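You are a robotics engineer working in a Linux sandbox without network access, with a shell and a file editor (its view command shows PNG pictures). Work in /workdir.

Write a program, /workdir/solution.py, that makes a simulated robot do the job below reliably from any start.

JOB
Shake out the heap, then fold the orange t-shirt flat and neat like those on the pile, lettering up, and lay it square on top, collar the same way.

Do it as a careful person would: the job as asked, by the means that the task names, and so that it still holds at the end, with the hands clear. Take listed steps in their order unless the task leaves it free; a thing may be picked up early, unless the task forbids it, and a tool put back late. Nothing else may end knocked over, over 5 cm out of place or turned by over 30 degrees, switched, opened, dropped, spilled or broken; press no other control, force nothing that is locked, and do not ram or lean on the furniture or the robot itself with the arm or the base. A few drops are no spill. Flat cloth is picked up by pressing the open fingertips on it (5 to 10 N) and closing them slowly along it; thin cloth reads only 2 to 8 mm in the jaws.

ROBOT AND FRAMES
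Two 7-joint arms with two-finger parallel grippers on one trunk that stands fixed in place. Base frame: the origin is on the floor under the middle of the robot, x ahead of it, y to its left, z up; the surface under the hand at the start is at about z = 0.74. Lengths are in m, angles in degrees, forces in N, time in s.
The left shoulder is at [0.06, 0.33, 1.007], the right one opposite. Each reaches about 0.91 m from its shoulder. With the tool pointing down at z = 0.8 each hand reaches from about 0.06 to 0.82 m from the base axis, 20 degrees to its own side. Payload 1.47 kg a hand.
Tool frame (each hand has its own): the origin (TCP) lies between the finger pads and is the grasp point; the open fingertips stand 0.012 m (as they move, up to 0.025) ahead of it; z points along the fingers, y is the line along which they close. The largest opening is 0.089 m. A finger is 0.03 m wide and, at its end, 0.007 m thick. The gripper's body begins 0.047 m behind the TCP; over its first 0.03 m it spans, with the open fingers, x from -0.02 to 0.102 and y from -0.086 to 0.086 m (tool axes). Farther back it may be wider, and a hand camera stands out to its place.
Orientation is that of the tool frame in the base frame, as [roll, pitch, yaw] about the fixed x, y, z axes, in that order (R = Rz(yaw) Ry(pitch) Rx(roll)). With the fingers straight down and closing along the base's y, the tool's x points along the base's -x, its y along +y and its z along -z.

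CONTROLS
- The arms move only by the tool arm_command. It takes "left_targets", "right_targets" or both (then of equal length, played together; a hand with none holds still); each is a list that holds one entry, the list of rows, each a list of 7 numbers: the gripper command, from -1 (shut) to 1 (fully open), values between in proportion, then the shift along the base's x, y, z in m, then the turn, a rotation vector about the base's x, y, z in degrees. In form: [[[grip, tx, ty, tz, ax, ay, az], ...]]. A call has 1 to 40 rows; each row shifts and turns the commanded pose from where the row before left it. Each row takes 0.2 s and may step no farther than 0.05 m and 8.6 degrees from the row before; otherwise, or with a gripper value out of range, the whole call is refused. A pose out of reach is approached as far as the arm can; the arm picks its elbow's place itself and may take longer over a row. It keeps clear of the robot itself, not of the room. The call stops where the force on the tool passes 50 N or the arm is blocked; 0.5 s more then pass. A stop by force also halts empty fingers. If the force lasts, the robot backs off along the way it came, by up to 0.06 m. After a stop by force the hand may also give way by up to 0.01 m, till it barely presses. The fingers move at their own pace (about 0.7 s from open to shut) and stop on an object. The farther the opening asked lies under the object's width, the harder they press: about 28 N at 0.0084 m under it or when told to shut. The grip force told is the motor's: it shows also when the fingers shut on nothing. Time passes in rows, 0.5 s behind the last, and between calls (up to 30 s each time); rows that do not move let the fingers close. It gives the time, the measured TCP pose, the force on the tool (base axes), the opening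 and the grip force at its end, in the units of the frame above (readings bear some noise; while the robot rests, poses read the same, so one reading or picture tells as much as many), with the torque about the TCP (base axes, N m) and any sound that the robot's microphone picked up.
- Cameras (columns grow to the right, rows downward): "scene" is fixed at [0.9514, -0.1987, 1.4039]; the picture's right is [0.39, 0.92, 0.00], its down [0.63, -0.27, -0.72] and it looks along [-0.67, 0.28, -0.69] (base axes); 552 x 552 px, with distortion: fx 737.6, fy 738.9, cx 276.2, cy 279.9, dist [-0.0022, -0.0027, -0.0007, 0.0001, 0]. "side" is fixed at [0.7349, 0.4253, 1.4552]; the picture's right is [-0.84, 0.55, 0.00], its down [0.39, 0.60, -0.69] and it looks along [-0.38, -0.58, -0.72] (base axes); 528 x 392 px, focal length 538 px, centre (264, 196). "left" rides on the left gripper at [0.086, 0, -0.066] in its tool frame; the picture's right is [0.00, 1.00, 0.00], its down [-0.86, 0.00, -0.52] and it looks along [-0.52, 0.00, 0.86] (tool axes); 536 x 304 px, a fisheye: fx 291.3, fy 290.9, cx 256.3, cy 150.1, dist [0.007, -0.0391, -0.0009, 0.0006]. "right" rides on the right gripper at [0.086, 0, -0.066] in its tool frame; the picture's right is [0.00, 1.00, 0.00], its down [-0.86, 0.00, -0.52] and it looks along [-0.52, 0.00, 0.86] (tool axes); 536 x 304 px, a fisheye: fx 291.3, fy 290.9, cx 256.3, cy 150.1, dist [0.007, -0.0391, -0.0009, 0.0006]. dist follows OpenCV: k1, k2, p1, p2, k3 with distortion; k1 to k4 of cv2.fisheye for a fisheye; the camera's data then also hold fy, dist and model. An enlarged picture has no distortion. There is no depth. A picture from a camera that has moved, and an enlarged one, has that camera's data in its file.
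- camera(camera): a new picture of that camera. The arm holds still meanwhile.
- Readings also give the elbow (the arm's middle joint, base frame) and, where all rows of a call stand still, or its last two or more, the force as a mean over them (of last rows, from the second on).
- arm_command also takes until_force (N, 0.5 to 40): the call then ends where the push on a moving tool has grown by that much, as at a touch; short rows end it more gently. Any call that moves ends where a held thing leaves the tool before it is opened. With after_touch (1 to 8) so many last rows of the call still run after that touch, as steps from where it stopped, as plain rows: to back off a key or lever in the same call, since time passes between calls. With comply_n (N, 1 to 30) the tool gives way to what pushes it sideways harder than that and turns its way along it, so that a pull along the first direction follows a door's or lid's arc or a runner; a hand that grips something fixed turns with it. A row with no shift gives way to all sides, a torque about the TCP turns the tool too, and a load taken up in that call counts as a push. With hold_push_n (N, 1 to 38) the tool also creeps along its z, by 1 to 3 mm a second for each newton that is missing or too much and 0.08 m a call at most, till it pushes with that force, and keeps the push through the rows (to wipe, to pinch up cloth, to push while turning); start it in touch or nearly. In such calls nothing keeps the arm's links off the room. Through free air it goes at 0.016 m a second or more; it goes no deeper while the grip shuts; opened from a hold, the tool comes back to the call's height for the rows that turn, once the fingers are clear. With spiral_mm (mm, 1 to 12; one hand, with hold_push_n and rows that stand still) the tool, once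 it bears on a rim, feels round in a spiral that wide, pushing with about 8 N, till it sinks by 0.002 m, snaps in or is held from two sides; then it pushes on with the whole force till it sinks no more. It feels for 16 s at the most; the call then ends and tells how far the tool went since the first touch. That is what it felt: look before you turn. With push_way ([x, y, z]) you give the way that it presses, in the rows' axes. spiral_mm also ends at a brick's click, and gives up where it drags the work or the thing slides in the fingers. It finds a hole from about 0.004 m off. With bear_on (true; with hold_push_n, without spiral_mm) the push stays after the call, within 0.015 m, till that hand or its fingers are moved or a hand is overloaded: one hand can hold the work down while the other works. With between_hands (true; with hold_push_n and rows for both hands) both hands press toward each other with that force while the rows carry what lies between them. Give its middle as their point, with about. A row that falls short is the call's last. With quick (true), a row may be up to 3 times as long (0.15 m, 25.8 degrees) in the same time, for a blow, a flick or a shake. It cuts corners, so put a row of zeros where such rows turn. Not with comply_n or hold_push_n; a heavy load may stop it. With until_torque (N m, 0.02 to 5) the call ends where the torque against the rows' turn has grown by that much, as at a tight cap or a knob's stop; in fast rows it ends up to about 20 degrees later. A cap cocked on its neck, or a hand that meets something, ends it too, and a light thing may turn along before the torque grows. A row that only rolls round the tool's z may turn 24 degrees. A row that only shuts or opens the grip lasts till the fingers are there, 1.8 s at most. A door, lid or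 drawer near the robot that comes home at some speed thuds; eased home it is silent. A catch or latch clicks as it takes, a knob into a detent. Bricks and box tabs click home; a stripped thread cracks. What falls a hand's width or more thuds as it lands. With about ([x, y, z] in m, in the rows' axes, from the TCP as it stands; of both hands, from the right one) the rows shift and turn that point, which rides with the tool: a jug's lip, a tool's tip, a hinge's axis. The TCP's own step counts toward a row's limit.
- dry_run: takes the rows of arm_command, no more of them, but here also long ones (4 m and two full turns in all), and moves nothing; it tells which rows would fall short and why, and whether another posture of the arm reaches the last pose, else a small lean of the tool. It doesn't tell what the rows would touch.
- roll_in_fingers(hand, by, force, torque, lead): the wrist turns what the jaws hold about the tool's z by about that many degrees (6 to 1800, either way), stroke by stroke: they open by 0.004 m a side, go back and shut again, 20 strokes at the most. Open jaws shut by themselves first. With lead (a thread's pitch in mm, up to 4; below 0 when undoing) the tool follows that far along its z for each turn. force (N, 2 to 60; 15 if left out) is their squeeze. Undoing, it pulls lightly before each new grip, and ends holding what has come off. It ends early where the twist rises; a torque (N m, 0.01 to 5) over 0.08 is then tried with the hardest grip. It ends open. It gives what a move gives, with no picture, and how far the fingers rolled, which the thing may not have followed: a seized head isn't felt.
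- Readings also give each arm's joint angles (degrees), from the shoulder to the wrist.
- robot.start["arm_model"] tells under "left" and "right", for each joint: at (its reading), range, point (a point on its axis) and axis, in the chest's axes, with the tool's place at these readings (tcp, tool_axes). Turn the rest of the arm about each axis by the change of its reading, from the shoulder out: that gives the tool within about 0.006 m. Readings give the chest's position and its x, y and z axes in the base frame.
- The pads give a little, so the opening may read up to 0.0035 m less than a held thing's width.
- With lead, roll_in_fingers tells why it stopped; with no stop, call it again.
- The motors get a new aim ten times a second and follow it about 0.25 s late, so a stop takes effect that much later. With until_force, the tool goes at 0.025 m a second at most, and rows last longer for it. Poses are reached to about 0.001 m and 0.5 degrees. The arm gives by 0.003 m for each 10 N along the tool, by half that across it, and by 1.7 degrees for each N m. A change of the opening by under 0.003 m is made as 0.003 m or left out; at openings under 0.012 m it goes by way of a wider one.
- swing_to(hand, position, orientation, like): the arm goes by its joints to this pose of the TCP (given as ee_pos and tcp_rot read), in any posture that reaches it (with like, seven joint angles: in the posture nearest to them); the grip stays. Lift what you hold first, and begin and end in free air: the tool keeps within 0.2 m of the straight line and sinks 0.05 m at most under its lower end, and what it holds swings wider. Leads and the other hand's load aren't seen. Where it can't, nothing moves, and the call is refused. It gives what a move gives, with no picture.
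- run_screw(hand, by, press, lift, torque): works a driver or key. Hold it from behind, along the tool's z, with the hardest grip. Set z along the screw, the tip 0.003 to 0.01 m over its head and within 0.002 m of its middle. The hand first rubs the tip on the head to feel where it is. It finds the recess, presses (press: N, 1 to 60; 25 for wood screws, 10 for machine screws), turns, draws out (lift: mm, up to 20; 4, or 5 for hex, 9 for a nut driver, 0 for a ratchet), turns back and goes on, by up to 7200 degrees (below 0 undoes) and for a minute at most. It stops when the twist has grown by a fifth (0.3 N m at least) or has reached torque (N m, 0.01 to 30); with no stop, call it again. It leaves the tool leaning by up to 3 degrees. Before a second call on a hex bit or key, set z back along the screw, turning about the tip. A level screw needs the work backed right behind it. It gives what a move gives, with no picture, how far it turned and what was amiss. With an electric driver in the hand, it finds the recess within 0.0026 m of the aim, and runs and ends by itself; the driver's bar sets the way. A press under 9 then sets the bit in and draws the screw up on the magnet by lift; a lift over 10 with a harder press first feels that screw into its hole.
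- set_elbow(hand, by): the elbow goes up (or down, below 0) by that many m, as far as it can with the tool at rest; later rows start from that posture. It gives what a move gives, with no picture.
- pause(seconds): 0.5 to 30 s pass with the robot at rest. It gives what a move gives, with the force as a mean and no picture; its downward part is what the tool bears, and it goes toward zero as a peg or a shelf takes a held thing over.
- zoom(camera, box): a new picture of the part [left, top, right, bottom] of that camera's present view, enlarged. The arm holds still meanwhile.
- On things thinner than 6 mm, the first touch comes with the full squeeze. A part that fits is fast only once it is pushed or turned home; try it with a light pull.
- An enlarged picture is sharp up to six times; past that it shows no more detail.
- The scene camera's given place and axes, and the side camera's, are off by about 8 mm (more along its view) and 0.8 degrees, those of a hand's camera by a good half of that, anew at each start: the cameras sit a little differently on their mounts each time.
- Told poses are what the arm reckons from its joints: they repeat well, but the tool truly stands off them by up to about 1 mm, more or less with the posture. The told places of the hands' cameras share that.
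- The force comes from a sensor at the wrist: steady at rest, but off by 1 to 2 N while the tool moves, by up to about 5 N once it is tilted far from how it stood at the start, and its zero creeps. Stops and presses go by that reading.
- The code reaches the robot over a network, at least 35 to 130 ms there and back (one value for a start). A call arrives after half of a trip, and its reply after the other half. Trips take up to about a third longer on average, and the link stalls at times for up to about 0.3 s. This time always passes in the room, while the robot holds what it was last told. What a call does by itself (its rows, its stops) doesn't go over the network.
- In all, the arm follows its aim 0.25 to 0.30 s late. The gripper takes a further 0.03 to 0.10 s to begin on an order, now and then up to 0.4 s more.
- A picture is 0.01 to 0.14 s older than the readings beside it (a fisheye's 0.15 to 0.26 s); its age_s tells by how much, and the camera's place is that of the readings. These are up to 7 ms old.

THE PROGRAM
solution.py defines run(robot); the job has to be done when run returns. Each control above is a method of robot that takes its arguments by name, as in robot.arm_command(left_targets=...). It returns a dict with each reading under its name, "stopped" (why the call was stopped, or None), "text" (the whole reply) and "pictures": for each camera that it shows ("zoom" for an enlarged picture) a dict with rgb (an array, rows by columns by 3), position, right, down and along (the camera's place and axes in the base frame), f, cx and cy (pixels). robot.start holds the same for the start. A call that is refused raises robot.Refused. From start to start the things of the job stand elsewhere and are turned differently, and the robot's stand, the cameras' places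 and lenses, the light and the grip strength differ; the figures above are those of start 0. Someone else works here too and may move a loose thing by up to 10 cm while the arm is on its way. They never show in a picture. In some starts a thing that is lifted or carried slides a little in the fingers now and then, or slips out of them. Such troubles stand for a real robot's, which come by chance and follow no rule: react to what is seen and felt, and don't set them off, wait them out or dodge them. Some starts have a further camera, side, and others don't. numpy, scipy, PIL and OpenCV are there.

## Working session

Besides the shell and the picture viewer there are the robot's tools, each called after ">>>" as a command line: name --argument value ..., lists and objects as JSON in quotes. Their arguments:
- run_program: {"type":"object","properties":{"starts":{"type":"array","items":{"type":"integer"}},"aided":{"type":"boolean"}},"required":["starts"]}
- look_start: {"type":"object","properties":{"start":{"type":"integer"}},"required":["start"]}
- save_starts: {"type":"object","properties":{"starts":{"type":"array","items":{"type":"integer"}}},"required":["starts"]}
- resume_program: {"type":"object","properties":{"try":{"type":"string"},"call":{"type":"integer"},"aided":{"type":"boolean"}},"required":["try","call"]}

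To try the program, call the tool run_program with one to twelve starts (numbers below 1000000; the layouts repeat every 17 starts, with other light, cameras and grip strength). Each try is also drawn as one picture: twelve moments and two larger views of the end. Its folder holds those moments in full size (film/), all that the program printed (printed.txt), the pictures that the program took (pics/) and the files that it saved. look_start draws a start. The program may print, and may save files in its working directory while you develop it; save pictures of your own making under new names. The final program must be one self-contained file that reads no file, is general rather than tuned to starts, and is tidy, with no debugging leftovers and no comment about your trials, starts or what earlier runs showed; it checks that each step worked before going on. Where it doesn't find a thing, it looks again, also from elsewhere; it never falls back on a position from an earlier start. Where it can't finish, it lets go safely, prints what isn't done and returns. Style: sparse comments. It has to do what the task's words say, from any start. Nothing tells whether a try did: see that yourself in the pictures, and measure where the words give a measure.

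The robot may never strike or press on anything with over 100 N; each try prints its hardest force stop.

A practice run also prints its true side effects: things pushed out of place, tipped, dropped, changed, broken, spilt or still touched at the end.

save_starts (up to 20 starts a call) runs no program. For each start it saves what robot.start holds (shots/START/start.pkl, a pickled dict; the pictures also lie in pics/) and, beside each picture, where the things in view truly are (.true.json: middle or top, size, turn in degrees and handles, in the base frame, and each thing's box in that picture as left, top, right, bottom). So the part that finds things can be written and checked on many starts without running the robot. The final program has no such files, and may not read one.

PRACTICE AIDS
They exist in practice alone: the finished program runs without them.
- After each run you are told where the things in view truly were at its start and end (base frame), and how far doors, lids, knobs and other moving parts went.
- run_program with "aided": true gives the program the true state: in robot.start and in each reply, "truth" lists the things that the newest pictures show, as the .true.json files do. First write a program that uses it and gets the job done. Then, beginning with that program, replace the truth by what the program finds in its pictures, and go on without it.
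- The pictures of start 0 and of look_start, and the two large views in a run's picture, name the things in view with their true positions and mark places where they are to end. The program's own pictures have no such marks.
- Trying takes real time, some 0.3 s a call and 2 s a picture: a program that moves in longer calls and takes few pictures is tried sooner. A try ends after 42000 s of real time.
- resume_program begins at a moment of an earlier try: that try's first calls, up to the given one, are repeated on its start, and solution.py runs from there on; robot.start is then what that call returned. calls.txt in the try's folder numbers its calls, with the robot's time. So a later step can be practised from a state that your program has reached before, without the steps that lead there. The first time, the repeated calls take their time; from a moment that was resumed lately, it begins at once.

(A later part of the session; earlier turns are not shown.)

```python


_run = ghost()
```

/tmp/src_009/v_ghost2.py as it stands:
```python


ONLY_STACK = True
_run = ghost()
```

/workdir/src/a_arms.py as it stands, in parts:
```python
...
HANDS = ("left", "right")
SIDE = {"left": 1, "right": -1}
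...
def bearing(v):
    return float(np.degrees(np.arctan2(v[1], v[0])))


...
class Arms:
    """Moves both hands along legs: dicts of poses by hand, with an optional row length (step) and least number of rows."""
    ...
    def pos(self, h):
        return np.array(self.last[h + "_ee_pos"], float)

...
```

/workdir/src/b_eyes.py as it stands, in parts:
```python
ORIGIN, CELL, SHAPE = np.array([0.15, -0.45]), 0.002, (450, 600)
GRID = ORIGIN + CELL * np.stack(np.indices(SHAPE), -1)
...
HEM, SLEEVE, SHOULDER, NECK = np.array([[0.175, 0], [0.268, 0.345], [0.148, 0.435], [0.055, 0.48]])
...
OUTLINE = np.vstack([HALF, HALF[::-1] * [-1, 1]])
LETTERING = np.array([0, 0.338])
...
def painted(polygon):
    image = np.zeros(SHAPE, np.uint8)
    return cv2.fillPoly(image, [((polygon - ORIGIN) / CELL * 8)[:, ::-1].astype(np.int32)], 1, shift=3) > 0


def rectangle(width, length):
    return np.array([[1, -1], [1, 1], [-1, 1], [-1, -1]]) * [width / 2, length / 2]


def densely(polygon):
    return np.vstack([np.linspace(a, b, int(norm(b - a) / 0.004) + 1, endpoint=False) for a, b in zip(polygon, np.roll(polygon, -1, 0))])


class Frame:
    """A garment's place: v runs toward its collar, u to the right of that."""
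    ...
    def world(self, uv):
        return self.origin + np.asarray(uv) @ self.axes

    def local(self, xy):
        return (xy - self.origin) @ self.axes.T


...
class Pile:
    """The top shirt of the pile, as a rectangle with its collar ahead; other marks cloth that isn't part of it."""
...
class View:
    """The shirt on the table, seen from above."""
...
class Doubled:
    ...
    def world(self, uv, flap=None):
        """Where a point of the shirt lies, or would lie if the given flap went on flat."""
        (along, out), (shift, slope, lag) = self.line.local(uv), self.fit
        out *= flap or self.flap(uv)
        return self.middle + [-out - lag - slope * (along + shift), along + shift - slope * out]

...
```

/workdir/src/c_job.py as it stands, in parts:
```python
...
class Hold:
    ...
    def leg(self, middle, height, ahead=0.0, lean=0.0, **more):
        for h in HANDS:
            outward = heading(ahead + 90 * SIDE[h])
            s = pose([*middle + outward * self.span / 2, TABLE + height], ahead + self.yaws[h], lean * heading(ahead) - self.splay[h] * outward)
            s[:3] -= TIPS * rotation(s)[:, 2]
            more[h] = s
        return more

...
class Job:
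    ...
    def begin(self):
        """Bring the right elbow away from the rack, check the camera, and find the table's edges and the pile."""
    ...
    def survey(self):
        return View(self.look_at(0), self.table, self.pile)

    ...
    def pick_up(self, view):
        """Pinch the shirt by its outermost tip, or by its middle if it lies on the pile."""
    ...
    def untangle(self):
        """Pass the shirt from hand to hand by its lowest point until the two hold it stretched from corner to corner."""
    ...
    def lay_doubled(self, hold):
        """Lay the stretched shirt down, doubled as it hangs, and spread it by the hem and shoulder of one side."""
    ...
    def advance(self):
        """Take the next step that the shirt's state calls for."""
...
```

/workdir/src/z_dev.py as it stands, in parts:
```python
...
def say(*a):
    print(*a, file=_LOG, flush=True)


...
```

```bash
cd /workdir && cat src/c_job.py
```

```text
TIPS = 0.026
PINCH = 0.046
GRIP, GATHER, PRESS, CLOSING = 0.06, 0.088, 7, 4
PATIENCE = 620
NUDGE = (0, 0, 0)
SPLAY, YAW_OFFSET = 30, 1
LOOK = pose([0.44, 0.0, 1.35], 0, (29, 0), OPEN)
PARK = pose([0.64, -0.30, 1.12], 0, width=OPEN)
MARK = pose([0.52, -0.15, 0.87], -90, (0, 40), OPEN)
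HANG = {"left": np.array([0.66, 0.0]), "right": np.array([0.64, 0.06])}
TRAIL = {"left": np.array([0.40, 0.22]), "right": np.array([0.50, -0.24])}
WATCH = {"left": pose([0.55, 0.24, 1.17], 118, 18 * heading(-62), OPEN), "right": pose([0.56, -0.16, 1.17], -122, 18 * heading(58), OPEN)}


def possible(check, *arguments):
    try:
        return check(*arguments)
    except Trouble:
        return None


def shaken(top, size=0.08):
    low = {h: s - [0, 0, size, 0, 0, 0, 0] for h, s in top.items()}
    return [top, low, low, top, top, low, low, top, top]


class Hold:
    """Both hands on the cloth, placed by the middle between their fingertips and the bearing square to their line."""

    def __init__(self, spots, yaws):
        line = spots["left"] - spots["right"]
        self.middle, self.span, self.ahead = spots["right"] + line / 2, norm(line), bearing(line) - 90
        self.yaws, self.splay = {h: yaws[h] - self.ahead for h in HANDS}, dict.fromkeys(HANDS, 0)

    def leg(self, middle, height, ahead=0.0, lean=0.0, **more):
        for h in HANDS:
            outward = heading(ahead + 90 * SIDE[h])
            s = pose([*middle + outward * self.span / 2, TABLE + height], ahead + self.yaws[h], lean * heading(ahead) - self.splay[h] * outward)
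            s[:3] -= TIPS * rotation(s)[:, 2]
            more[h] = s
        return more

    def carry(self, first, middle, height, ahead=0.0):
        """Lift to a first height, then go to a place, turning on the way."""
        shares = np.linspace(0, 1, int(abs(ahead - self.ahead) / 30) + 2)
        return [self.leg(self.middle + k * (middle - self.middle), first + k * (height - first), self.ahead + k * (ahead - self.ahead), step=0.09) for k in shares]

    def lay(self, end, way, depth, drag, ahead=0.0, base=0.0, tuck=0.0):
        """Let cloth that hangs by depth touch down and trail behind the hands as they travel to the end."""
        back, travel = -way * heading(ahead), depth + drag
        tuck = min(tuck, max(0, 230 * (end[0] - 0.41)))
        return [self.leg(end + back * far, base + height, ahead, -way * tuck * share, **more) for far, height, share, more in (
            (travel, depth + 0.025, 0.5, {"step": 0.09}), (travel, depth + 0.025, 0.5, {"rows": 3}), (travel - 0.025, depth - 0.005, 0.5, {}),
            (0.06, 0.037, 1, {"step": 0.065}), (0, 0.014, 1, {"step": 0.035}))]


class Job:
    def __init__(self, robot):
        self.robot, self.arms = robot, Arms(robot)
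        self.offset, self.folds, self.tries, self.setbacks = np.zeros(2), 0, 0, 0
        self.done = self.on_pile = False
        self.pile = self.table = None

    def picture(self):
        pic = self.robot.zoom(camera="left", box=[106, 0, 406, 300])["pictures"]["zoom"]
        return {**pic, "position": np.asarray(pic["position"]) - [*self.offset, 0]}

    def begin(self):
        """Bring the right elbow away from the rack, check the camera, and find the table's edges and the pile."""
        arms = self.arms
        arms.move({"right": pose([0.58, -0.12, arms.pos("right")[2]], 160), "left": pose([0.45, 0.22, 1.15], -130)}, guard=False)
        s = pose([0.58, -0.18, 1.1], 0)
        arms.swing("right", s, arms.chain["right"].solve(np.array([85.0, 50, -85, 85, 55, 85, 0]), s))
        arms.resync()
        for aside in ([0, 0], [0.14, -0.02], [-0.1, -0.02]):
            arms.move({"left": LOOK, "right": MARK + [*aside, 0, 0, 0, 0, 0]})
            offset = camera_offset(self.picture(), arms.pos("right"), arms.rot("right"))
            if offset is not None:
                self.offset = offset
                break
        arms.move({"right": PARK})
        self.table = Table(self.picture())
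        self.find_pile()

    def look_at(self, y):
        self.arms.move({"left": LOOK + [0, y, 0, 0, 0, 0, 0], "right": PARK})
        for h in HANDS:
            self.arms.settle(h)
        return self.picture()

    def find_pile(self, shirt=np.zeros(SHAPE, bool)):
        for y in ([self.pile.frame.origin[1]] if self.pile else []) + [0.36, 0.55, 0.15]:
            pile = possible(Pile, self.look_at(y), self.table, shirt)
            if pile and not pile.whole:
                pile = possible(Pile, self.look_at(pile.frame.origin[1]), self.table, shirt)
            if pile:
                break
        require(pile, "the pile wasn't found")
        self.pile = pile
        self.centre = self.table.right + min((pile.corners[:, 1].min() - self.table.right) / 2, 0.275)
        self.free = (self.table.inset > 0.02) & (ndimage.distance_transform_edt(~painted(pile.corners)) * CELL > 0.025)

    def survey(self):
        return View(self.look_at(0), self.table, self.pile)

    def tip(self, view, way):
        """The outermost place in a direction where the cloth can be pinched, and its outward bearing."""
        points = GRID[view.cloth & self.free]
        require(len(points) > 50, "no cloth in view")
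        return view.inside(points[np.argmax(points @ way)], 0.02)

    def stance(self, h, spot, yaw, lift, opening, tilt=0.0):
        """The pose with both fingertips at a height over a spot; it tilts about their line as far as the reach needs."""
        out = spot - self.arms.chain[h].shoulder[:2]
        way = heading(yaw) * np.sign(heading(yaw) @ out or 1)
        tilt = np.radians(min(np.arange(tilt, 46), key=lambda t: max(norm(out - 0.27 * np.sin(np.radians(t)) * way), 0.69)))
        ahead = 0.0265 - 1.6 * opening ** 2
        place = spot - way * (ahead * np.sin(tilt) - 0.012 * np.cos(tilt) * min(1, tilt / 0.2))
        return pose([*place, TABLE + ahead * np.cos(tilt) + 0.012 * np.sin(tilt) + lift], yaw, np.degrees(tilt) * way, opening)

    def within_reach(self, h, spot, yaw):
        """A yaw near the wanted one from which the hand can tilt toward a far spot."""
        out = spot - self.arms.chain[h].shoulder[:2]
        off = wrap(yaw - bearing(out), 180)
        return yaw - off + np.clip(off, -40, 40) if norm(out) > 0.69 else yaw

    def pinch(self, spots, yaws, then=(), tilts=None, aside=None, opening=PINCH, height=0.005, press=7, closing=4):
        """Press the open fingertips on the cloth and close them along it."""
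        arms = self.arms
        above, down = ({h: self.stance(h, spots[h], yaws[h], height + lift, opening, tilts[h] if tilts else 0.0) for h in spots} for lift in (0.085, 0))
        legs = [{**above, **(aside or {})}, {**down, "step": 0.045}]
        arms.mind_elbows([*legs, *then], shortcut=True)
        arms.move(*legs, guard=False)
        arms.move({**{h: arms.here(h) for h in spots}, "rows": 2}, {**{h: arms.here(h, NUDGE, SHUT) for h in spots}, "rows": closing, "ramp": True}, hold_push_n=press)
        if any(arms.width(h) > 0.018 for h in spots):
            arms.move({h: arms.here(h, width=SHUT) for h in spots}, hold_push_n=press)
        arms.holding |= {h for h in spots if arms.width(h) > 0.0015}
        require(arms.holding >= set(spots), "a pinch missed the cloth")

    def hold_for(self, points):
        """Which hand takes which of two points, closing across their line with its camera outward."""
        spots = dict(zip(HANDS, sorted(points, key=lambda p: -bearing(p))))
        ahead = bearing(spots["left"] - spots["right"]) - 90
        ahead = wrap(ahead)
        yaws = {h: self.within_reach(h, spots[h], np.clip(ahead + 90 * SIDE[h], -125, 125)) for h in HANDS}
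        hold = Hold(spots, yaws)
        hold.yaws, hold.ahead = {h: yaws[h] - ahead for h in HANDS}, ahead
        return spots, yaws, hold

    def let_go(self, onward=np.zeros(2), hands=HANDS):
        """Open and leave onward, so that the pinched ridge falls flat in that direction."""
        arms = self.arms
        arms.holding -= set(hands)
        arms.move(*[{**{h: arms.here(h, [*far * onward, up], width) for h in hands}, "rows": 2}
                    for far, up, width in ((0, 0, 0.028), (0.035, 0.022, 0.032), (0.04, 0.11, 0.05))], guard=False)

    def hang_length(self, h):
        """How far the shirt hangs below a hand, as the other hand's camera sees it."""
        pic, top = self.robot.camera(camera=OTHER[h])["pictures"][OTHER[h]], self.arms.pos(h)
        across = heading(bearing(top[:2] - pic["position"][:2]) + 90)
        depth, aside = np.meshgrid(np.arange(0, 0.64, CELL), np.arange(-0.16, 0.16, CELL), indexing="ij")
        cloth = orangeness(lookup(pic, pic["rgb"], top + np.dstack([aside[..., None] * across, -depth]))) > 0.65
        return float(np.clip(depth[largest(ndimage.binary_opening(cloth, iterations=2))].max(initial=0), 0.3, 0.6))

    def take_lowest(self, h):
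        """Shake the shirt by one hand, trail its lowest point on the table, and pinch that with the other."""
        arms, other = self.arms, OTHER[h]

        def held(place, height, **more):
            return {h: pose([*place, TABLE + height], 90 * SIDE[h]), **more}

        hang = held(HANG[h], 0.64)
        arms.move({h: arms.here(h, [0, 0, 0.12])}, {**hang, other: WATCH[other], "step": 0.1}, *shaken(hang), {**hang, "rows": 2})
        length, way = self.hang_length(h), unit(HANG[h] - TRAIL[h])
        height = np.clip(length - 0.29, 0.09, 0.29)
        arms.move(held(HANG[h], length, step=0.1), held(HANG[h] - 0.13 * way, length - 0.08, step=0.08), held(TRAIL[h], height, step=0.08))
        pic = self.robot.camera(camera=other)["pictures"][other]
        spot, outward = self.tip(View(pic, self.table, self.pile, (GRID - TRAIL[h]) @ way > 0.08), way)
        away = TRAIL[h] - way * np.clip(0.24 - norm(spot - TRAIL[h]), 0, 0.05)
        require(norm(spot - away) > 0.19, "the shirt's lowest point lies under the hand")
        yaw = bearing(way) + np.clip(wrap(outward - bearing(way)), -40, 40)
        self.pinch({other: spot}, {other: self.within_reach(other, spot, yaw)}, aside=held(away, height - norm(away - TRAIL[h])), height=0.007)
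        return length

    def pick_up(self, view):
        """Pinch the shirt by its outermost tip, or by its middle if it lies on the pile."""
        points, height = GRID[view.cloth & self.free], 0.012
        if len(points) > 600:
            middle = view.points.mean(0)
            way = bearing(points[np.argmax(norm(points - middle))] - middle)
            spot, yaw = self.tip(view, heading(way + 100 * self.setbacks))
        else:
            require(self.on_pile, "the shirt isn't in view")
            spot, yaw, height = self.pile.frame.world([0.06, 0.06]), 90, PILE_TOP - TABLE + 0.018
        h = "right" if spot[1] < 0.12 else "left"
        aside = {OTHER[h]: WATCH["left"] if h == "right" else PARK}
        self.pinch({h: spot}, {h: self.within_reach(h, spot, wrap(yaw, 180))}, aside=aside, opening=0.056, height=height)

    def untangle(self):
        """Pass the shirt from hand to hand by its lowest point until the two hold it stretched from corner to corner."""
        arms, place = self.arms, np.array([0.6, 0.0])
        h = min(arms.holding)
        for turn in range(6):
            length = self.take_lowest(h)
            if length > (0.54 if turn < 3 else 0.5):
                hold = Hold({g: arms.pos(g)[:2] for g in HANDS}, {g: arms.at[g][5] for g in HANDS})
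                hold.yaws, hold.span = {g: 90 * SIDE[g] for g in HANDS}, length - 0.11
                arms.move({g: arms.here(g, [0, 0, 0.08]) for g in HANDS}, hold.leg(place, 0.45, step=0.09))
                hold.span = 0.62
                arms.move(hold.leg(place, 0.45), until_force=3.0)
                hold.span = norm(arms.pos("left") - arms.pos("right")) - 0.012
                if hold.span > min(0.535, 0.565 - 0.015 * turn):
                    return hold
                hold.span -= 0.1
                arms.move(hold.leg(place, 0.45))
            arms.holding.discard(h)
            arms.move({h: arms.here(h, width=OPEN), "rows": 2}, {h: arms.here(h, [0, 0.03 * SIDE[h], 0.06])}, guard=False)
            h = OTHER[h]
        raise Trouble("the shirt stays tangled")

    def lay_doubled(self, hold):
        """Lay the stretched shirt down, doubled as it hangs, and spread it by the hem and shoulder of one side."""
        end = np.array([0.74, max(self.centre, self.table.right + hold.span / 2)])
        legs = shaken(hold.leg(np.array([0.55, end[1]]), 0.45)) + hold.lay(end, 1, 0.33, 0.08)[:-1]
        hold.span -= 0.06
        self.arms.move(*legs, hold.leg(end, 0.05, step=0.04))
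        self.let_go()
        view = self.survey()
        doubled = Doubled(view, end)
        require(doubled.miss < 0.018, "the shirt's corners can't be made out")

        def find(uv):
            place = doubled.world(uv)
            if min(norm(uv - p) for p in doubled.held) < 0.06:
                near = GRID[view.cloth & self.free & (abs(GRID[..., 0] - end[0]) < 0.045)]
                return view.inside(near[np.argmax(near[:, 1] * np.sign(place[1] - end[1]))], 0.02)[0] if len(near) else None
            if doubled.exposed(uv):
                return view.inside(view.rim_near(place), 0.022)[0]

        for side in (-1, 1):
            corners = HEM * [side, 1], SHOULDER * [side, 1]
            points, flap = [find(uv) for uv in corners], doubled.flap(corners[side < 0])
            if all(p is not None and sample(self.free, p) for p in points):
                printed = (norm(GRID[view.ink] - doubled.world(LETTERING)) < 0.08).sum() > 60
                return self.spread(points, doubled.world(np.array([0, 0.3]), flap), printed == (doubled.flap(LETTERING) == flap))
        raise Trouble("the shirt's corners are covered")

    def spread(self, points, body, face_up):
        """Hang the shirt by the hem and shoulder of one side, shake it, and lay it flat across the table with its print up."""
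        spots, yaws, hold = self.hold_for(points)
        beyond = (body - hold.middle) @ heading(hold.ahead) > 0
        way = -1 if beyond == face_up else 1
        y = self.centre + (-0.01 if spots["left"] is points[1] else 0.01)
        lift = hold.leg(hold.middle, 0.08, hold.ahead)
        hold.span, place = 0.385, np.array([0.55, y])
        rise = [lift, *hold.carry(0.2, place, 0.48)[1:]]
        end = np.array([0.71 if way > 0 else 0.38, y])
        self.pinch(spots, yaws, rise + hold.lay(end, way, 0.41, 0.08, tuck=14))
        self.arms.move(*rise)
        hold.span = 0.46
        self.arms.move(hold.leg(place, 0.48), until_force=2.5)
        hold.span = norm(self.arms.pos("left") - self.arms.pos("right")) - 0.015
        self.arms.move(*shaken(hold.leg(place, 0.5)), *hold.lay(end, way, 0.41, 0.08, tuck=14))
        self.let_go(way * heading(0))

    def clear_side(self, view):
        """For a shirt that lies roughly open, what it takes to spread it again by its clearer side."""
        frame, overlap = view.place(OUTLINE)
        options = []
        for side in (1, -1):
            corners = frame.world([HEM * [side, 1], SHOULDER * [side, 1]])
            near = view.points[norm(view.points - corners[0]) < 0.08]
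            if len(near):
                found = [near[np.argmax(near @ unit(corners[0] - frame.world([side * 0.1, 0.075])))], view.rim_near(corners[1])]
                points = [view.inside(found[0], 0.028)[0], view.inside(found[1], 0.02)[0]]
                if sample(self.free, points).all():
                    options.append((norm(found - corners).sum() + 0.06 * (1 - view.sleeve(frame, side)), points))
        miss, points = min(options, key=lambda option: option[0], default=(1, None))
        require(overlap > 0.6 and miss < 0.11, "neither side is clear")
        return points, frame.world([0, 0.24]), view.lettering(frame) is not None

    def fold_grips(self, flat, side, second):
        """The places to pinch at the hem and shoulder for a side's fold, and how far their middle is from the shirt's."""
        ends = flat.ends(flat.second_fold(side) - side * 0.008 if second else flat.fold(side) + side * 0.003)
        up, insets = unit(ends[1] - ends[0]), np.arange(0.024, 0.06, 0.004)[:, None]
        lines = [line[sample(self.free, line)] for line in (ends[0] + insets * up, ends[1] - insets * up)]
        require(all(map(len, lines)), "the shirt lies over an edge")
        points = [line[0] for line in lines]
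        return points, (points[0] + points[1] - ends[0] - ends[1]) / 2 - 0.01 * up

    def fold_side(self, points, aside, way, second):
        """Lift the shirt along a fold line and lay it down again so that the side and sleeve end up beneath.

        For the first fold the whole shirt hangs, which also opens its other side; for the second it stays on the table.
        """
        spots, yaws, hold = self.hold_for(points)
        ahead = hold.ahead * second
        legs = [hold.leg(hold.middle - way * 0.015 * heading(hold.ahead), 0.04, hold.ahead)]
        if second:
            legs += hold.lay(hold.middle, way, 0.16, 0.015, ahead, tuck=22)
        else:
            legs += hold.lay(np.array([0.545 + 0.105 * way, self.centre + aside[1]]), way, 0.365, 0.06, tuck=22)
        self.pinch(spots, yaws, legs)
        self.arms.move(*legs)
        self.let_go(way * heading(ahead))
        self.folds = 1 + second

    def stack(self, frame, view):
        """Lift the strip by its middle, so that it hangs folded in half, and lay it on the pile.

        The hands pinch well inside its edges and through all layers, which keeps the sides from swinging open.
        """
        self.find_pile(ndimage.binary_dilation(view.cloth, iterations=3))
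        spots, ahead, pile = {h: frame.world([-SIDE[h] * GRIP, 0]) for h in HANDS}, wrap(frame.angle), self.pile.frame
        near = min(HANDS, key=lambda h: spots[h][0])
        yaws = dict.fromkeys(HANDS, ahead - 90 * np.sign(ahead))
        yaws["right"] += np.clip(10 - pile.angle, 0, 36) * (ahead > 0) * YAW_OFFSET
        hold = Hold(spots, yaws)
        hold.ahead, hold.yaws, hold.splay[near] = ahead, {h: yaws[h] - ahead for h in HANDS}, SPLAY
        spots[near] = spots[near] - 0.01 * heading(yaws[near])
        ridge = GATHER / 2 - 0.007
        spare = 0.885 - norm(pile.world([GRIP, 0.115]) - self.arms.chain["right"].shoulder[:2])
        legs = hold.lay(pile.world([0, ridge - FOLDED[1] / 2 - 0.003]), -1, 0.24 - ridge, np.clip(spare, 0, 0.035), pile.angle, PILE_TOP - TABLE + 0.004)
        legs = hold.carry(0.26, pile.world([0.03, 0.06]), 0.29, pile.angle) + legs
        self.pinch(spots, yaws, legs, hold.splay, opening=GATHER, height=0.007, press=PRESS, closing=CLOSING)
        self.arms.move(*legs)
        self.on_pile = True
        self.let_go(-1.4 * pile.axes[1])
        jut, off, angle = self.pile.faults(self.look_at(pile.origin[1]), self.table)
        require(jut < 0.02 and off < 0.02 and angle < 7, "the shirt doesn't lie neat and square on the pile")
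        require(self.survey().area < 0.004, "there is still cloth beside the pile")

    def fold_on(self, view, folds):
        """Make the next fold, if the shirt lies fit for one."""
        flat = possible(Flat, view) if view.area > 0.085 else None
        if not flat:
            return False
        frame = possible(flat.middle) if folds == 2 else None
        if frame:
            self.stack(frame, view)
            self.done = True
            return True
        for second in (True, False)[folds != 1:]:
            for side in sorted((1, -1), key=lambda side: not flat.open[side]):
                grips = possible(self.fold_grips, flat, side, second) if flat.open[side] or folds == 2 else None
                if grips:
                    self.fold_side(*grips, np.sign(side * flat.frame.axes[0, 0]), second)
                    return True
        return False

    def advance(self):
        """Take the next step that the shirt's state calls for."""
        folds, self.folds = self.folds, 0
        if not self.arms.holding:
            view = self.survey()
            self.tries += 1
            if self.tries < 9:
                if self.fold_on(view, folds):
                    return
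                clear = possible(self.clear_side, view) if view.area > 0.1 else None
                if clear:
                    return self.spread(*clear)
            self.pick_up(view)
        self.tries, self.on_pile = 0, False
        self.lay_doubled(self.untangle())

    def recover(self):
        """After trouble, keep at most one hand on the cloth, and only if the shirt is off the table already."""
        arms = self.arms
        arms.last = self.robot.pause(seconds=0.8)
        arms.resync()
        self.setbacks += 1
        keep = [h for h in HANDS if h in arms.holding and arms.width(h) > 0.0015 and arms.pos(h)[2] > TABLE + 0.12][:self.setbacks % 3 > 0]
        if arms.holding or any(arms.pos(h)[2] < TABLE + 0.12 for h in HANDS):
            self.let_go(hands=[h for h in HANDS if h not in keep])


def run(robot):
    job = Job(robot)
    job.begin()
    while not job.done and job.arms.last["clock"] < PATIENCE:
        try:
            job.advance()
        except Trouble as trouble:
            job.recover()
    print("The shirt lies folded on the pile." if job.done else "Not done")
```

```bash
cd /workdir && cat src/z_dev.py; echo ------; cat src/y_ghost.py; echo ------; cat src/v_b1.py; echo ------; cat dev/mock2.py; echo -----; cat dev/build.sh dev/mocks.sh dev/brief2.sh
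```

```text
import os, pickle, time, traceback, functools
_N = int(os.getcwd().split("start")[-1]) if "_start" in os.getcwd() else int(os.environ.get("N", 0))
_LOG = open("log.txt", "w") if "_start" in os.getcwd() else __import__("sys").stdout
_CALLS, _DUMP = [], []
LIMIT = 235


class Enough(BaseException):
    pass


def say(*a):
    print(*a, file=_LOG, flush=True)


def short(v):
    if isinstance(v, np.ndarray):
        return np.round(v, 3).tolist() if v.size < 9 else "array"
    if isinstance(v, (float, np.floating)):
        return round(float(v), 3)
        return {k: short(x) for k, x in v.items()} if "rgb" not in v else "pic"
    if isinstance(v, (list, tuple)):
        return [short(x) for x in v] if len(v) < 5 else "list"
    if isinstance(v, Frame):
        return "Frame", short(v.origin), short(float(v.angle))
    if isinstance(v, Hold):
        return "Hold", short(v.span)
    if isinstance(v, View):
        return "View", short(v.area), int(v.ink.sum())
    if isinstance(v, np.poly1d):
        return short(v.coeffs)
    return v


class Spy:
    def __init__(self, robot):
        self.r, self.start, self.Refused, self.clock, self.job = robot, robot.start, robot.Refused, 0, None
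        self.first = robot.start.get("clock", 0)

    def __getattr__(self, name):
        def call(**k):
            if self.clock - self.first > LIMIT:
                raise Enough
            r = getattr(self.r, name)(**k)
            self.clock = r.get("clock", self.clock)
            _CALLS.append((name, k, {a: b for a, b in r.items() if a != "pictures"}))
            n = len(next((v[0] for a, v in k.items() if a.endswith("targets")), []))
            head = "[%d t=%.1f] %s" % (len(_CALLS), self.clock, name)
            if name in ("camera", "zoom"):
                t = [u for u in r.get("truth", []) if u["name"] == "orange t-shirt"]
                say(head, k.get("camera"), [(u.get("own_corners"), u.get("neck"), u.get("lies_open")) for u in t])
                _DUMP.append((len(_CALLS), name, k, r["pictures"], r.get("truth")))
            else:
                say(head, n, {a: b for a, b in k.items() if not a.endswith("targets") and a not in ("position", "orientation", "like", "quick")}, "STOP " + r["stopped"][:130] if r.get("stopped") else "")
                if "left_ee_pos" in r:
                    for h in HANDS:
                        say("    %s p=%s w=%.4f f=%s q=%s" % (h[0], short(np.array(r[h + "_ee_pos"])), r[h + "_width"], r[h + "_wrist_force"], [round(v) for v in r[h + "_joint angles"]]),
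                            ("room %.3f" % self.job.arms.chain[h].margins(np.array(r[h + "_joint angles"])).min()) + (" gap %.3f" % self.job.arms.gap({g: [np.array(r[g + "_joint angles"])] for g in HANDS}) if h == "right" else "") if self.job else "")
                for line in r["text"].splitlines():
                    if not line.startswith(("left_", "right_", "clock", "chest", "left joints", "right joints", "hardest", "stops so", "stopped")):
                        say("    !", line[:260])
            return r
        return call


def traced(cls, *names):
    for name in names:
        def wrap_(f, name=name):
            @functools.wraps(f)
            def g(self, *a, **k):
                if cls is Job:
                    say(">", name, *[short(x) for x in a[:2 if name == "pinch" else 3]])
                try:
                    out = f(self, *a, **k)
                except Trouble as t:
                    if not getattr(t, "told", 0):
                        say("TROUBLE in", name, ":", t)
                    t.told = 1
                    raise
                if name == "__init__":
                    say("  =", cls.__name__, {a: short(b) for a, b in vars(self).items() if not isinstance(b, np.ndarray) or b.size < 9})
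                elif out is not None:
                    say("  =", name, short(out))
                return out
            return g
        setattr(cls, name, wrap_(getattr(cls, name)))


traced(Job, *[n for n in "begin find_pile pinch take_lowest pick_up untangle lay_doubled spread clear_side fold_grips fold_side stack recover".split() if hasattr(Job, n)])
traced(View, "lettering")
traced(Flat, "__init__", "edge", "fold", "second_fold", "ends", "middle")
traced(Pile, "faults")
for _c in (Table, Pile, Doubled):
    traced(_c, "__init__")
_offset, _run, _init = camera_offset, run, Job.__init__


def camera_offset(*a):
    out = _offset(*a)
    say("  = offset", None if out is None else np.round(out, 4))
    return out


def _job_init(self, robot):
    _init(self, robot)
    robot.job = self


Job.__init__ = _job_init


def variant():
    pass


def run(robot):
    variant()
    spy = Spy(robot)
    try:
        _run(spy)
    except Enough:
        say("TIME UP")
    except Exception:
        say(traceback.format_exc())
        print("CRASH")
    if "_start" in os.getcwd():
        pickle.dump((_CALLS, _DUMP, {k: v for k, v in robot.start.items() if k != "pictures"}), open("dump.pkl", "wb"))
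------

ONLY_STACK = False


def ghost():
    """Carry the heap away, then go through the motions over the bare table."""
    def fake(polys, ink=None):
        v = View.__new__(View)
        v.seen = np.ones(SHAPE, bool)
        v.cloth = np.any([painted(p) for p in polys], 0)
        v.ink = painted(ink) & ((np.indices(SHAPE)[0] % 4) == 0) if ink is not None else ~v.seen
        v.points = GRID[v.cloth]
        v.area = len(v.points) * CELL ** 2
        return v

    def flat(job, x, collar, lo=-1, hi=1, up=True):
        f = Frame([x, job.centre - 0.24 * collar], 90 * collar + 3)
        o = OUTLINE.copy()
        o[:, 0] = np.clip(o[:, 0] * collar, lo, hi) * collar
        return fake([f.world(o)], f.world(rectangle(0.15, 0.07) + LETTERING) if up else None)

    def go(robot):
        job = Job(robot)
        job.begin()
        view = job.survey()
        spot, outward = job.tip(view, np.array([0, -1.0]))
        job.pinch({"right": spot}, {"right": wrap(outward, 180)})
        a = job.arms
        a.move({"right": a.here("right", [0, 0, 0.3])}, {"right": pose([0.9, -0.15, 1.1], 0)})
        a.holding.clear()
        a.move({"right": a.here("right", [0, 0, -0.1])}, {"right": a.here("right", [0, 0, -0.1], OPEN), "rows": 3}, {"right": PARK})
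        Arms.width = lambda self, h: 0.004
        collar, up = (1, -1)[_N % 2], _N // 2 % 2 == 0
        if ONLY_STACK:
            for collar in (collar, -collar):
                job.folds = 2
                job.survey = lambda: (job.look_at(0), flat(job, 0.545, collar, -0.104, 0.104))[1]
                try:
                    job.advance()
                except Trouble:
                    job.recover()
            return
        Job.hang_length = lambda self, h, it=iter([0.36, 0.46, 0.58, 0.58] if up else [0.4, 0.58, 0.58]): next(it)
        tip = Job.tip
        Job.tip = lambda self, view, way: (np.array([0.62, 0.03]), bearing(way))
        move = Arms.move
        Arms.move = lambda self, *legs, **o: move(self, *[{h: leg[h] - [0, SIDE[h] * (0.035 if abs(leg["left"][1] - leg["right"][1]) > 0.5 else 0.02), 0, 0, 0, 0, 0] for h in HANDS} for leg in legs]) if "until_force" in o else move(self, *legs, **o)
        hold = job.untangle(view)
        Job.tip = tip
        look = job.look_at

        def diagonal():
            look(0)
            line = Frame((HEM * [-1, 1] + SLEEVE) / 2, bearing(SLEEVE - HEM * [-1, 1]) + 90)
            middle = np.array([0.74, max(job.centre, job.table.right + 0.27)])
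            p, ink = line.local(densely(OUTLINE)), line.local(rectangle(0.15, 0.07) + LETTERING)
            to = lambda p, s: middle + np.c_[-np.maximum(s * p[:, 1], 0) + 0.01, collar * p[:, 0] * 0.95]
            return fake([to(p, 1), to(p, -1)], to(ink, 1) if up else None)
        job.survey = diagonal
        job.lay_doubled(hold)
        t = job.trailing
        x = 0.38 + 0.14 if t > 0 else 0.71 - 0.14
        views = [lambda: flat(job, x, collar), lambda: flat(job, 0.545 if FULL_HANG else x, collar, *((-1, 0.104) if t > 0 else (-0.104, 1))), lambda: flat(job, 0.545 if FULL_HANG else x, collar, -0.104, 0.104)]
        job.survey = lambda: (look(0), views.pop(0)())[1]
        for _ in range(3):
            job.advance()
    return go
------


def variant():
    global SLACK, FULL_HANG, TUCK, PINCH, LIMIT
    SLACK, LIMIT = 1.7, 270
    FULL_HANG = _N % 3 != 2
    TUCK = 22 if _N % 2 == 0 else 0
    PINCH = 0.045 if (_N // 2) % 2 == 0 else 0.034
    say("variant", FULL_HANG, TUCK, PINCH)


_move = Arms.move


def _split_move(self, *legs, **options):
    cut = next((k + 1 for k, leg in enumerate(legs) if leg.get("rows") == 3), None)
    if cut and cut < len(legs) and len(self.holding) == 2:
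        if options.get("guard", True):
            self.mind_elbows(legs, False)
        _move(self, *legs[:cut - 1], guard=False)
        self.robot.camera(camera="scene")
        _move(self, *legs[cut:], guard=False)
        self.robot.camera(camera="scene")
    else:
        _move(self, *legs, **options)


Arms.move = _split_move
------
"""Kinematic stand-in: checks row limits, reach, elbow room and joint speeds."""
import pickle, sys, json, glob, os, numpy as np
sys.path.insert(0,'/workdir/dev')
from kin import *; import vis
class Refused(Exception): pass
class Mock:
    Refused=Refused
    def __init__(s,n):
        s.n=n; s.start=pickle.load(open(f'/workdir/shots/{n}/start.pkl','rb'))
        s.q={h:np.radians(s.start[h+'_joint angles']) for h in K}; s.w={h:0.089 for h in K}; s.t=0
    def reply(s,notes=()):
        r={'stopped':None,'clock':s.t,'text':'\n'.join(notes),'pictures':{}}
        for h in K:
            x,R,P,A=K[h].fk(s.q[h])
            r.update({h+'_ee_pos':x.round(4).tolist(),h+'_tcp_rot':Rot.from_matrix(R).as_euler('xyz',degrees=True).tolist(),h+'_width':s.w[h],h+'_wrist_force':[0,0,0],h+'_joint angles':np.degrees(s.q[h]).tolist()})
        return r
    def arm_command(s,quick=False,**k):
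        notes=[]; R_={h:np.array(k[h+'_targets'][0]) for h in K if h+'_targets' in k}; st={h:K[h].fk(s.q[h])[:2] for h in R_}; m=3 if quick else 1
        n=len(next(iter(R_.values()))); assert n<=40; worst={}
        for i in range(n):
            for h in R_:
                r=R_[h][i]; p,R=st[h]; q0=s.q[h]
                assert abs(r[0])<=1 and np.linalg.norm(r[1:4])<=0.05*m and np.linalg.norm(r[4:])<=8.6*m,(h,i,r)
                for j in range(4):
                    p=p+r[1:4]/4; R=Rot.from_rotvec(r[4:]/4,degrees=True).as_matrix()@R
                    s.q[h],e=K[h].ik(p,R,s.q[h])
                st[h]=p,R; s.w[h]=max(0.004,(r[0]+1)*0.0445)
                if abs(s.q[h]-q0)[:4].max()>np.radians(24) or abs(s.q[h]-q0).max()>np.radians(36): worst[h+'f']=f'{h} row {i} fast joint {np.degrees(s.q[h]-q0).round()}'
                if e>2e-3: worst[h+'s']=f'{h} row {i} short {e:.3f} at {p.round(2)}'
                if (np.minimum(s.q[h]-K[h].rng[:,0],K[h].rng[:,1]-s.q[h])<0.02).any(): worst[h+'l']=f'{h} row {i} at limit {np.degrees(s.q[h]).round()}'
            x,R,P,A=K['right'].fk(s.q['right']); hs=P[3]-0.12*A[3]
            if s.t>3 and (hs[1]<-0.42 or s.q['right'][1]<np.radians(21) or np.linalg.norm(P[3,:2]-[-0.09,0])<0.085): worst['h']=f'ELBOW row {i} {hs.round(2)} {P[3].round(2)} {np.degrees(s.q["right"]).round()}'
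        s.t+=0.2*n+0.6
        return s.reply(worst.values())
    def swing_to(s,hand,position,orientation,like):
        s.q[hand],e=K[hand].ik(np.array(position),Rot.from_euler('xyz',orientation,degrees=True).as_matrix(),np.radians(like)); s.t+=1.5
        return s.reply()
    def pause(s,seconds): s.t+=seconds; return s.reply()
    def camera(s,camera): return {'pictures':{camera:s.start['pictures'][camera]}}
    def zoom(s,camera,box):
        if K['left'].fk(s.q['left'])[0][1]>0.1: return {'pictures':{'zoom':s.start['pictures']['left']}}
        return {'pictures':{'zoom':vis.load('/workdir/runs/004_start%d/pics/006_zoom'%(9 if s.n in (6,7,8,9,11,14) else 0))}}
if __name__=='__main__':
    os.environ['N']=sys.argv[1]; sys.path.insert(0,'/workdir'); import solution,time
    t=time.time(); solution.run(Mock(int(sys.argv[1]))); print('cpu',time.time()-t)
-----
#!/bin/bash
cd /workdir/src; cat a_arms.py b_eyes.py c_job.py "$@" > ../solution.py
#!/bin/bash
cd /workdir; for n in $(seq 0 16); do (OMP_NUM_THREADS=1 python3 dev/mock2.py $n > /tmp/m$n.txt 2>&1) & if (( n % 2 )); then wait; fi; done; wait; for n in $(seq 0 16); do echo "== $n $(grep -c swing_to /tmp/m$n.txt) swings $(grep '^\[' /tmp/m$n.txt | tail -1) $(tail -1 /tmp/m$n.txt)"; grep -B3 -E '^    !|TROUBLE|Error' /tmp/m$n.txt | grep -E '^\[|^    !|TROUBLE|Error' | cut -c1-150; done
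#!/bin/bash
cd /workdir; for d in $(ls -d runs/$1_start* | sort -t t -k3 -n); do f=$d/log.txt; echo "== $d $(grep -c swing_to $f) swings"; grep -E -B3 '^    !|TROUBLE|STOP' $f | grep -E '^\[|^    !|TROUBLE' | cut -c1-200; grep -A40 Traceback $f | tail -5 | cut -c1-200; done
```

```bash
cd /workdir && sed -i 's/require(overlap > 0.6 and miss < 0.11, "neither side is clear")/require(overlap > 0.7 and miss < 0.11, "neither side is clear")/' src/c_job.py && cat > src/y_mock.py <<'EOF'


def fake(polys, ink=None):
    v = View.__new__(View)
    v.seen = np.ones(SHAPE, bool)
    v.cloth = np.any([painted(p) for p in polys], 0)
    v.ink = painted(ink) & ((np.indices(SHAPE)[0] % 4) == 0) if ink is not None else ~v.seen
    v.points = GRID[v.cloth]
    v.area = len(v.points) * CELL ** 2
    return v


def fake_flat(job, x, collar, lo=-1, hi=1, up=True):
    f = Frame([x, job.centre - 0.24 * collar], 90 * collar + 3)
    o = OUTLINE.copy()
    o[:, 0] = np.clip(o[:, 0] * collar, lo, hi) * collar
    return fake([f.world(o)], f.world(rectangle(0.143, 0.07) + LETTERING) if up else None)


def mock_run(robot):
    job = Job(robot)
    job.begin()
    Arms.width = lambda self, h: 0.004
    Pile.faults = lambda *a: (0, 0, 0)
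    collar, up = (1, -1)[_N % 2], _N // 2 % 2 == 0
    look = job.look_at
    empty = fake([rectangle(0.01, 0.01) + 0.5])
    if os.environ.get("ONLY"):
        for collar in (collar, -collar):
            views = [fake_flat(job, 0.545, collar, -0.104, 0.104), empty]
            job.folds = 2
            job.survey = lambda: (look(0), views.pop(0))[1]
            job.advance()
        return
    view = job.survey()
    job.pick_up(view)
    Job.hang_length = lambda self, h, it=iter([0.36, 0.46, 0.58, 0.58] if up else [0.4, 0.58, 0.58]): next(it)
    tip = Job.tip
    Job.tip = lambda self, view, way: (np.array([0.62, 0.03]), bearing(way))
    move = Arms.move
    Arms.move = lambda self, *legs, **o: move(self, *[{h: leg[h] - [0, SIDE[h] * (0.025 if abs(leg["left"][1] - leg["right"][1]) > 0.5 else 0.02), 0, 0, 0, 0, 0] for h in HANDS} for leg in legs]) if "until_force" in o else move(self, *legs, **o)
    hold = job.untangle()
    Job.tip = tip

    def diagonal():
        look(0)
        line = Frame((HEM * [-1, 1] + SLEEVE) / 2, bearing(SLEEVE - HEM * [-1, 1]) + 90)
        middle = np.array([0.74, max(job.centre, job.table.right + 0.27)])
        p, ink = line.local(densely(OUTLINE)), line.local(rectangle(0.15, 0.07) + LETTERING)
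        to = lambda p, s: middle + np.c_[-np.maximum(s * p[:, 1], 0) + 0.01, collar * p[:, 0] * 0.95]
        return fake([to(p, 1), to(p, -1)], to(ink, 1) if up else None)
    job.survey = diagonal
    job.lay_doubled(hold)
    t = 1 if job.arms.pos("left")[0] < 0.55 else -1
    x = 0.38 + 0.14 if t > 0 else 0.71 - 0.14
    views = [fake_flat(job, x, collar), fake_flat(job, 0.545, collar, *((-1, 0.104) if t > 0 else (-0.104, 1))), fake_flat(job, 0.545, collar, -0.104, 0.104), empty]
    job.survey = lambda: (look(0), views.pop(0))[1]
    for _ in range(3):
        job.advance()
    say("done", job.done)


_run = mock_run
EOF
rm src/y_ghost.py src/v_ghost.py src/v_ghost2.py; dev/build.sh z_dev.py y_mock.py; OMP_NUM_THREADS=1 python3 dev/mock2.py 0 2>&1 | grep -v '^    [lr] ' | cut -c1-220 | head -150
```

```text
> begin
[1 t=1.2] arm_command 3 {} 
[2 t=2.7] swing_to 0 {'hand': 'right'} 
[3 t=4.7] arm_command 7 {} 
[4 t=4.7] zoom left []
  = offset None
[5 t=5.7] arm_command 2 {} 
[6 t=5.7] zoom left []
  = offset None
[7 t=7.1] arm_command 4 {} 
[8 t=7.1] zoom left []
  = offset None
[9 t=8.9] arm_command 6 {} 
[10 t=8.9] zoom left []
  = Table {'near': 0.286, 'right': -0.264}
> find_pile
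[11 t=10.3] arm_command 4 {} 
[12 t=11.8] swing_to 0 {'hand': 'left'} 
[13 t=11.8] zoom left []
  = Pile {'frame': ('Frame', [0.506, 0.363], 0.0), 'width': 0.206, 'length': 0.228, 'whole': np.False_, 'corners': [[0.384, 0.252], [0.628, 0.252], [0.628, 0.474], [0.384, 0.474]]}
[14 t=12.6] arm_command 1 {} 
[15 t=12.6] zoom left []
  = Pile {'frame': ('Frame', [0.506, 0.363], 0.0), 'width': 0.206, 'length': 0.228, 'whole': np.False_, 'corners': [[0.384, 0.252], [0.628, 0.252], [0.628, 0.474], [0.384, 0.474]]}
[16 t=14.0] arm_command 4 {} 
[17 t=14.0] zoom left []
> pick_up ('View', 0.029, 253)
> pinch {'right': [0.655, -0.016]} {'right': -30.71}
[18 t=16.2] arm_command 8 {} 
[19 t=18.0] arm_command 6 {'hold_push_n': 7} 
> untangle
> take_lowest right
[20 t=22.0] arm_command 17 {} 
[21 t=24.6] arm_command 10 {} 
[22 t=24.6] camera left []
> pinch {'left': [0.62, 0.03]} {'left': 64.983}
[23 t=26.4] arm_command 6 {} 
[24 t=28.2] arm_command 6 {'hold_push_n': 7} 
  = take_lowest 0.36
[25 t=29.4] arm_command 3 {} 
> take_lowest left
[26 t=33.6] arm_command 18 {} 
[27 t=36.2] arm_command 10 {} 
[28 t=36.2] camera right []
> pinch {'right': [0.62, 0.03]} {'right': -40.236}
[29 t=38.0] arm_command 6 {} 
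[30 t=39.8] arm_command 6 {'hold_push_n': 7} 
  = take_lowest 0.46
[31 t=41.0] arm_command 3 {} 
> take_lowest right
[32 t=45.0] arm_command 17 {} 
[33 t=47.2] arm_command 8 {} 
[34 t=47.2] camera left []
> pinch {'left': [0.62, 0.03]} {'left': 64.983}
[35 t=49.0] arm_command 6 {} 
[36 t=50.8] arm_command 6 {'hold_push_n': 7} 
  = take_lowest 0.58
[37 t=52.6] arm_command 6 {} 
[38 t=53.4] arm_command 1 {} 
  = untangle ('Hold', 0.558)
> lay_doubled ('Hold', 0.558)
[39 t=60.2] arm_command 31 {} 
[40 t=62.0] arm_command 6 {} 
[41 t=63.8] arm_command 6 {} 
[42 t=63.8] zoom left []
  = Doubled {'middle': [0.74, 0.015], 'miss': 0.004, 'held': [[-0.175, 0.0], [0.268, 0.345]], 'line': ('Frame', [0.047, 0.172], 127.911), 'fit': [-0.01, 0, -0.011]}
> spread [[0.729, -0.224], [0.446, 0.009]] [0.622, 0.047] True
> pinch {'left': [0.446, 0.009], 'right': [0.729, -0.224]} {'left': 125.0, 'right': -39.529}
[43 t=66.2] arm_command 9 {} 
[44 t=68.0] arm_command 6 {'hold_push_n': 7} 
[45 t=70.2] arm_command 8 {} 
[46 t=71.0] arm_command 1 {} 
[47 t=77.2] arm_command 28 {} 
[48 t=79.0] arm_command 6 {} 
[49 t=80.5] swing_to 0 {'hand': 'right'} 
[50 t=82.3] arm_command 6 {} 
[51 t=82.3] zoom left []
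  = lettering [[-0.07, 0.306], [0.073, 0.376]]
  = Flat {'view': ('View', 0.176, 659), 'frame': ('Frame', [0.519, -0.25], 93.0), 'letters': [[-0.07, 0.306], [0.073, 0.376]], 'open': {1: np.True_, -1: np.True_}}
> fold_grips <solution.Flat object at 0x7f8e95edb4d0> 1 False
  = edge [-0.007, 0.177]
  = fold [0.105, 0.105]
  = ends [[0.626, -0.241], [0.602, 0.215]]
  = fold_grips [[[0.625, -0.217], [0.603, 0.191]], [0.001, -0.01]]
> fold_side [[0.625, -0.217], [0.603, 0.191]] [0.001, -0.01] 1.0
> pinch {'left': [0.603, 0.191], 'right': [0.625, -0.217]} {'left': 93.03, 'right': -86.97}
[52 t=84.5] arm_command 8 {} 
[53 t=86.3] arm_command 6 {'hold_push_n': 7} 
[54 t=91.1] arm_command 21 {} 
[55 t=92.9] arm_command 6 {} 
[56 t=94.5] arm_command 5 {} 
[57 t=94.5] zoom left []
  = lettering [[-0.069, 0.302], [0.069, 0.372]]
  = Flat {'view': ('View', 0.137, 650), 'frame': ('Frame', [0.547, -0.245], 93.0), 'letters': [[-0.069, 0.302], [0.069, 0.372]], 'open': {1: np.False_, -1: np.True_}}
> fold_grips <solution.Flat object at 0x7f8e95593d90> -1 True
  = edge [0.0, 0.103]
  = edge [0.011, -0.179]
  = fold [-0.106, -0.101]
  = second_fold [-0.103, -0.103]
  = ends [[0.453, -0.253], [0.428, 0.211]]
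  = fold_grips [[[0.451, -0.229], [0.429, 0.187]], [0.001, -0.01]]
> fold_side [[0.451, -0.229], [0.429, 0.187]] [0.001, -0.01] -1.0
> pinch {'left': [0.429, 0.187], 'right': [0.451, -0.229]} {'left': 92.999, 'right': -87.001}
[58 t=96.7] arm_command 8 {} 
[59 t=98.5] arm_command 6 {'hold_push_n': 7} 
[60 t=101.7] arm_command 13 {} 
[61 t=103.5] arm_command 6 {} 
[62 t=105.5] arm_command 7 {} 
[63 t=105.5] zoom left []
  = lettering [[-0.065, 0.3], [0.073, 0.37]]
  = Flat {'view': ('View', 0.097, 650), 'frame': ('Frame', [0.543, -0.244], 93.0), 'letters': [[-0.065, 0.3], [0.073, 0.37]], 'open': {1: np.False_, -1: np.False_}}
  = edge [-0.001, 0.108]
  = edge [-0.001, -0.103]
  = middle ('Frame', [0.533, -0.007], 93.053)
> stack ('Frame', [0.533, -0.007], 93.053) ('View', 0.097, 650)
> find_pile array
[64 t=106.9] arm_command 4 {} 
[65 t=106.9] zoom left []
  = Pile {'frame': ('Frame', [0.506, 0.363], 0.0), 'width': 0.206, 'length': 0.228, 'whole': np.False_, 'corners': [[0.384, 0.252], [0.628, 0.252], [0.628, 0.474], [0.384, 0.474]]}
[66 t=107.7] arm_command 1 {} 
[67 t=107.7] zoom left []
  = Pile {'frame': ('Frame', [0.506, 0.363], 0.0), 'width': 0.206, 'length': 0.228, 'whole': np.False_, 'corners': [[0.384, 0.252], [0.628, 0.252], [0.628, 0.474], [0.384, 0.474]]}
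> pinch {'left': [0.463, -0.011], 'right': [0.593, -0.004]} {'left': 3.053, 'right': 13.053}
[68 t=109.2] swing_to 0 {'hand': 'right'} 
[69 t=111.4] arm_command 8 {} 
[70 t=113.2] arm_command 6 {'hold_push_n': 7} 
[71 t=118.6] arm_command 24 {} 
[72 t=120.4] arm_command 6 {} 
[73 t=121.9] swing_to 0 {'hand': 'right'} 
[74 t=123.9] arm_command 7 {} 
[75 t=123.9] zoom left []
[76 t=125.3] arm_command 4 {} 
[77 t=126.8] swing_to 0 {'hand': 'left'} 
[78 t=126.8] zoom left []
done True
cpu 12.51352572441101
```

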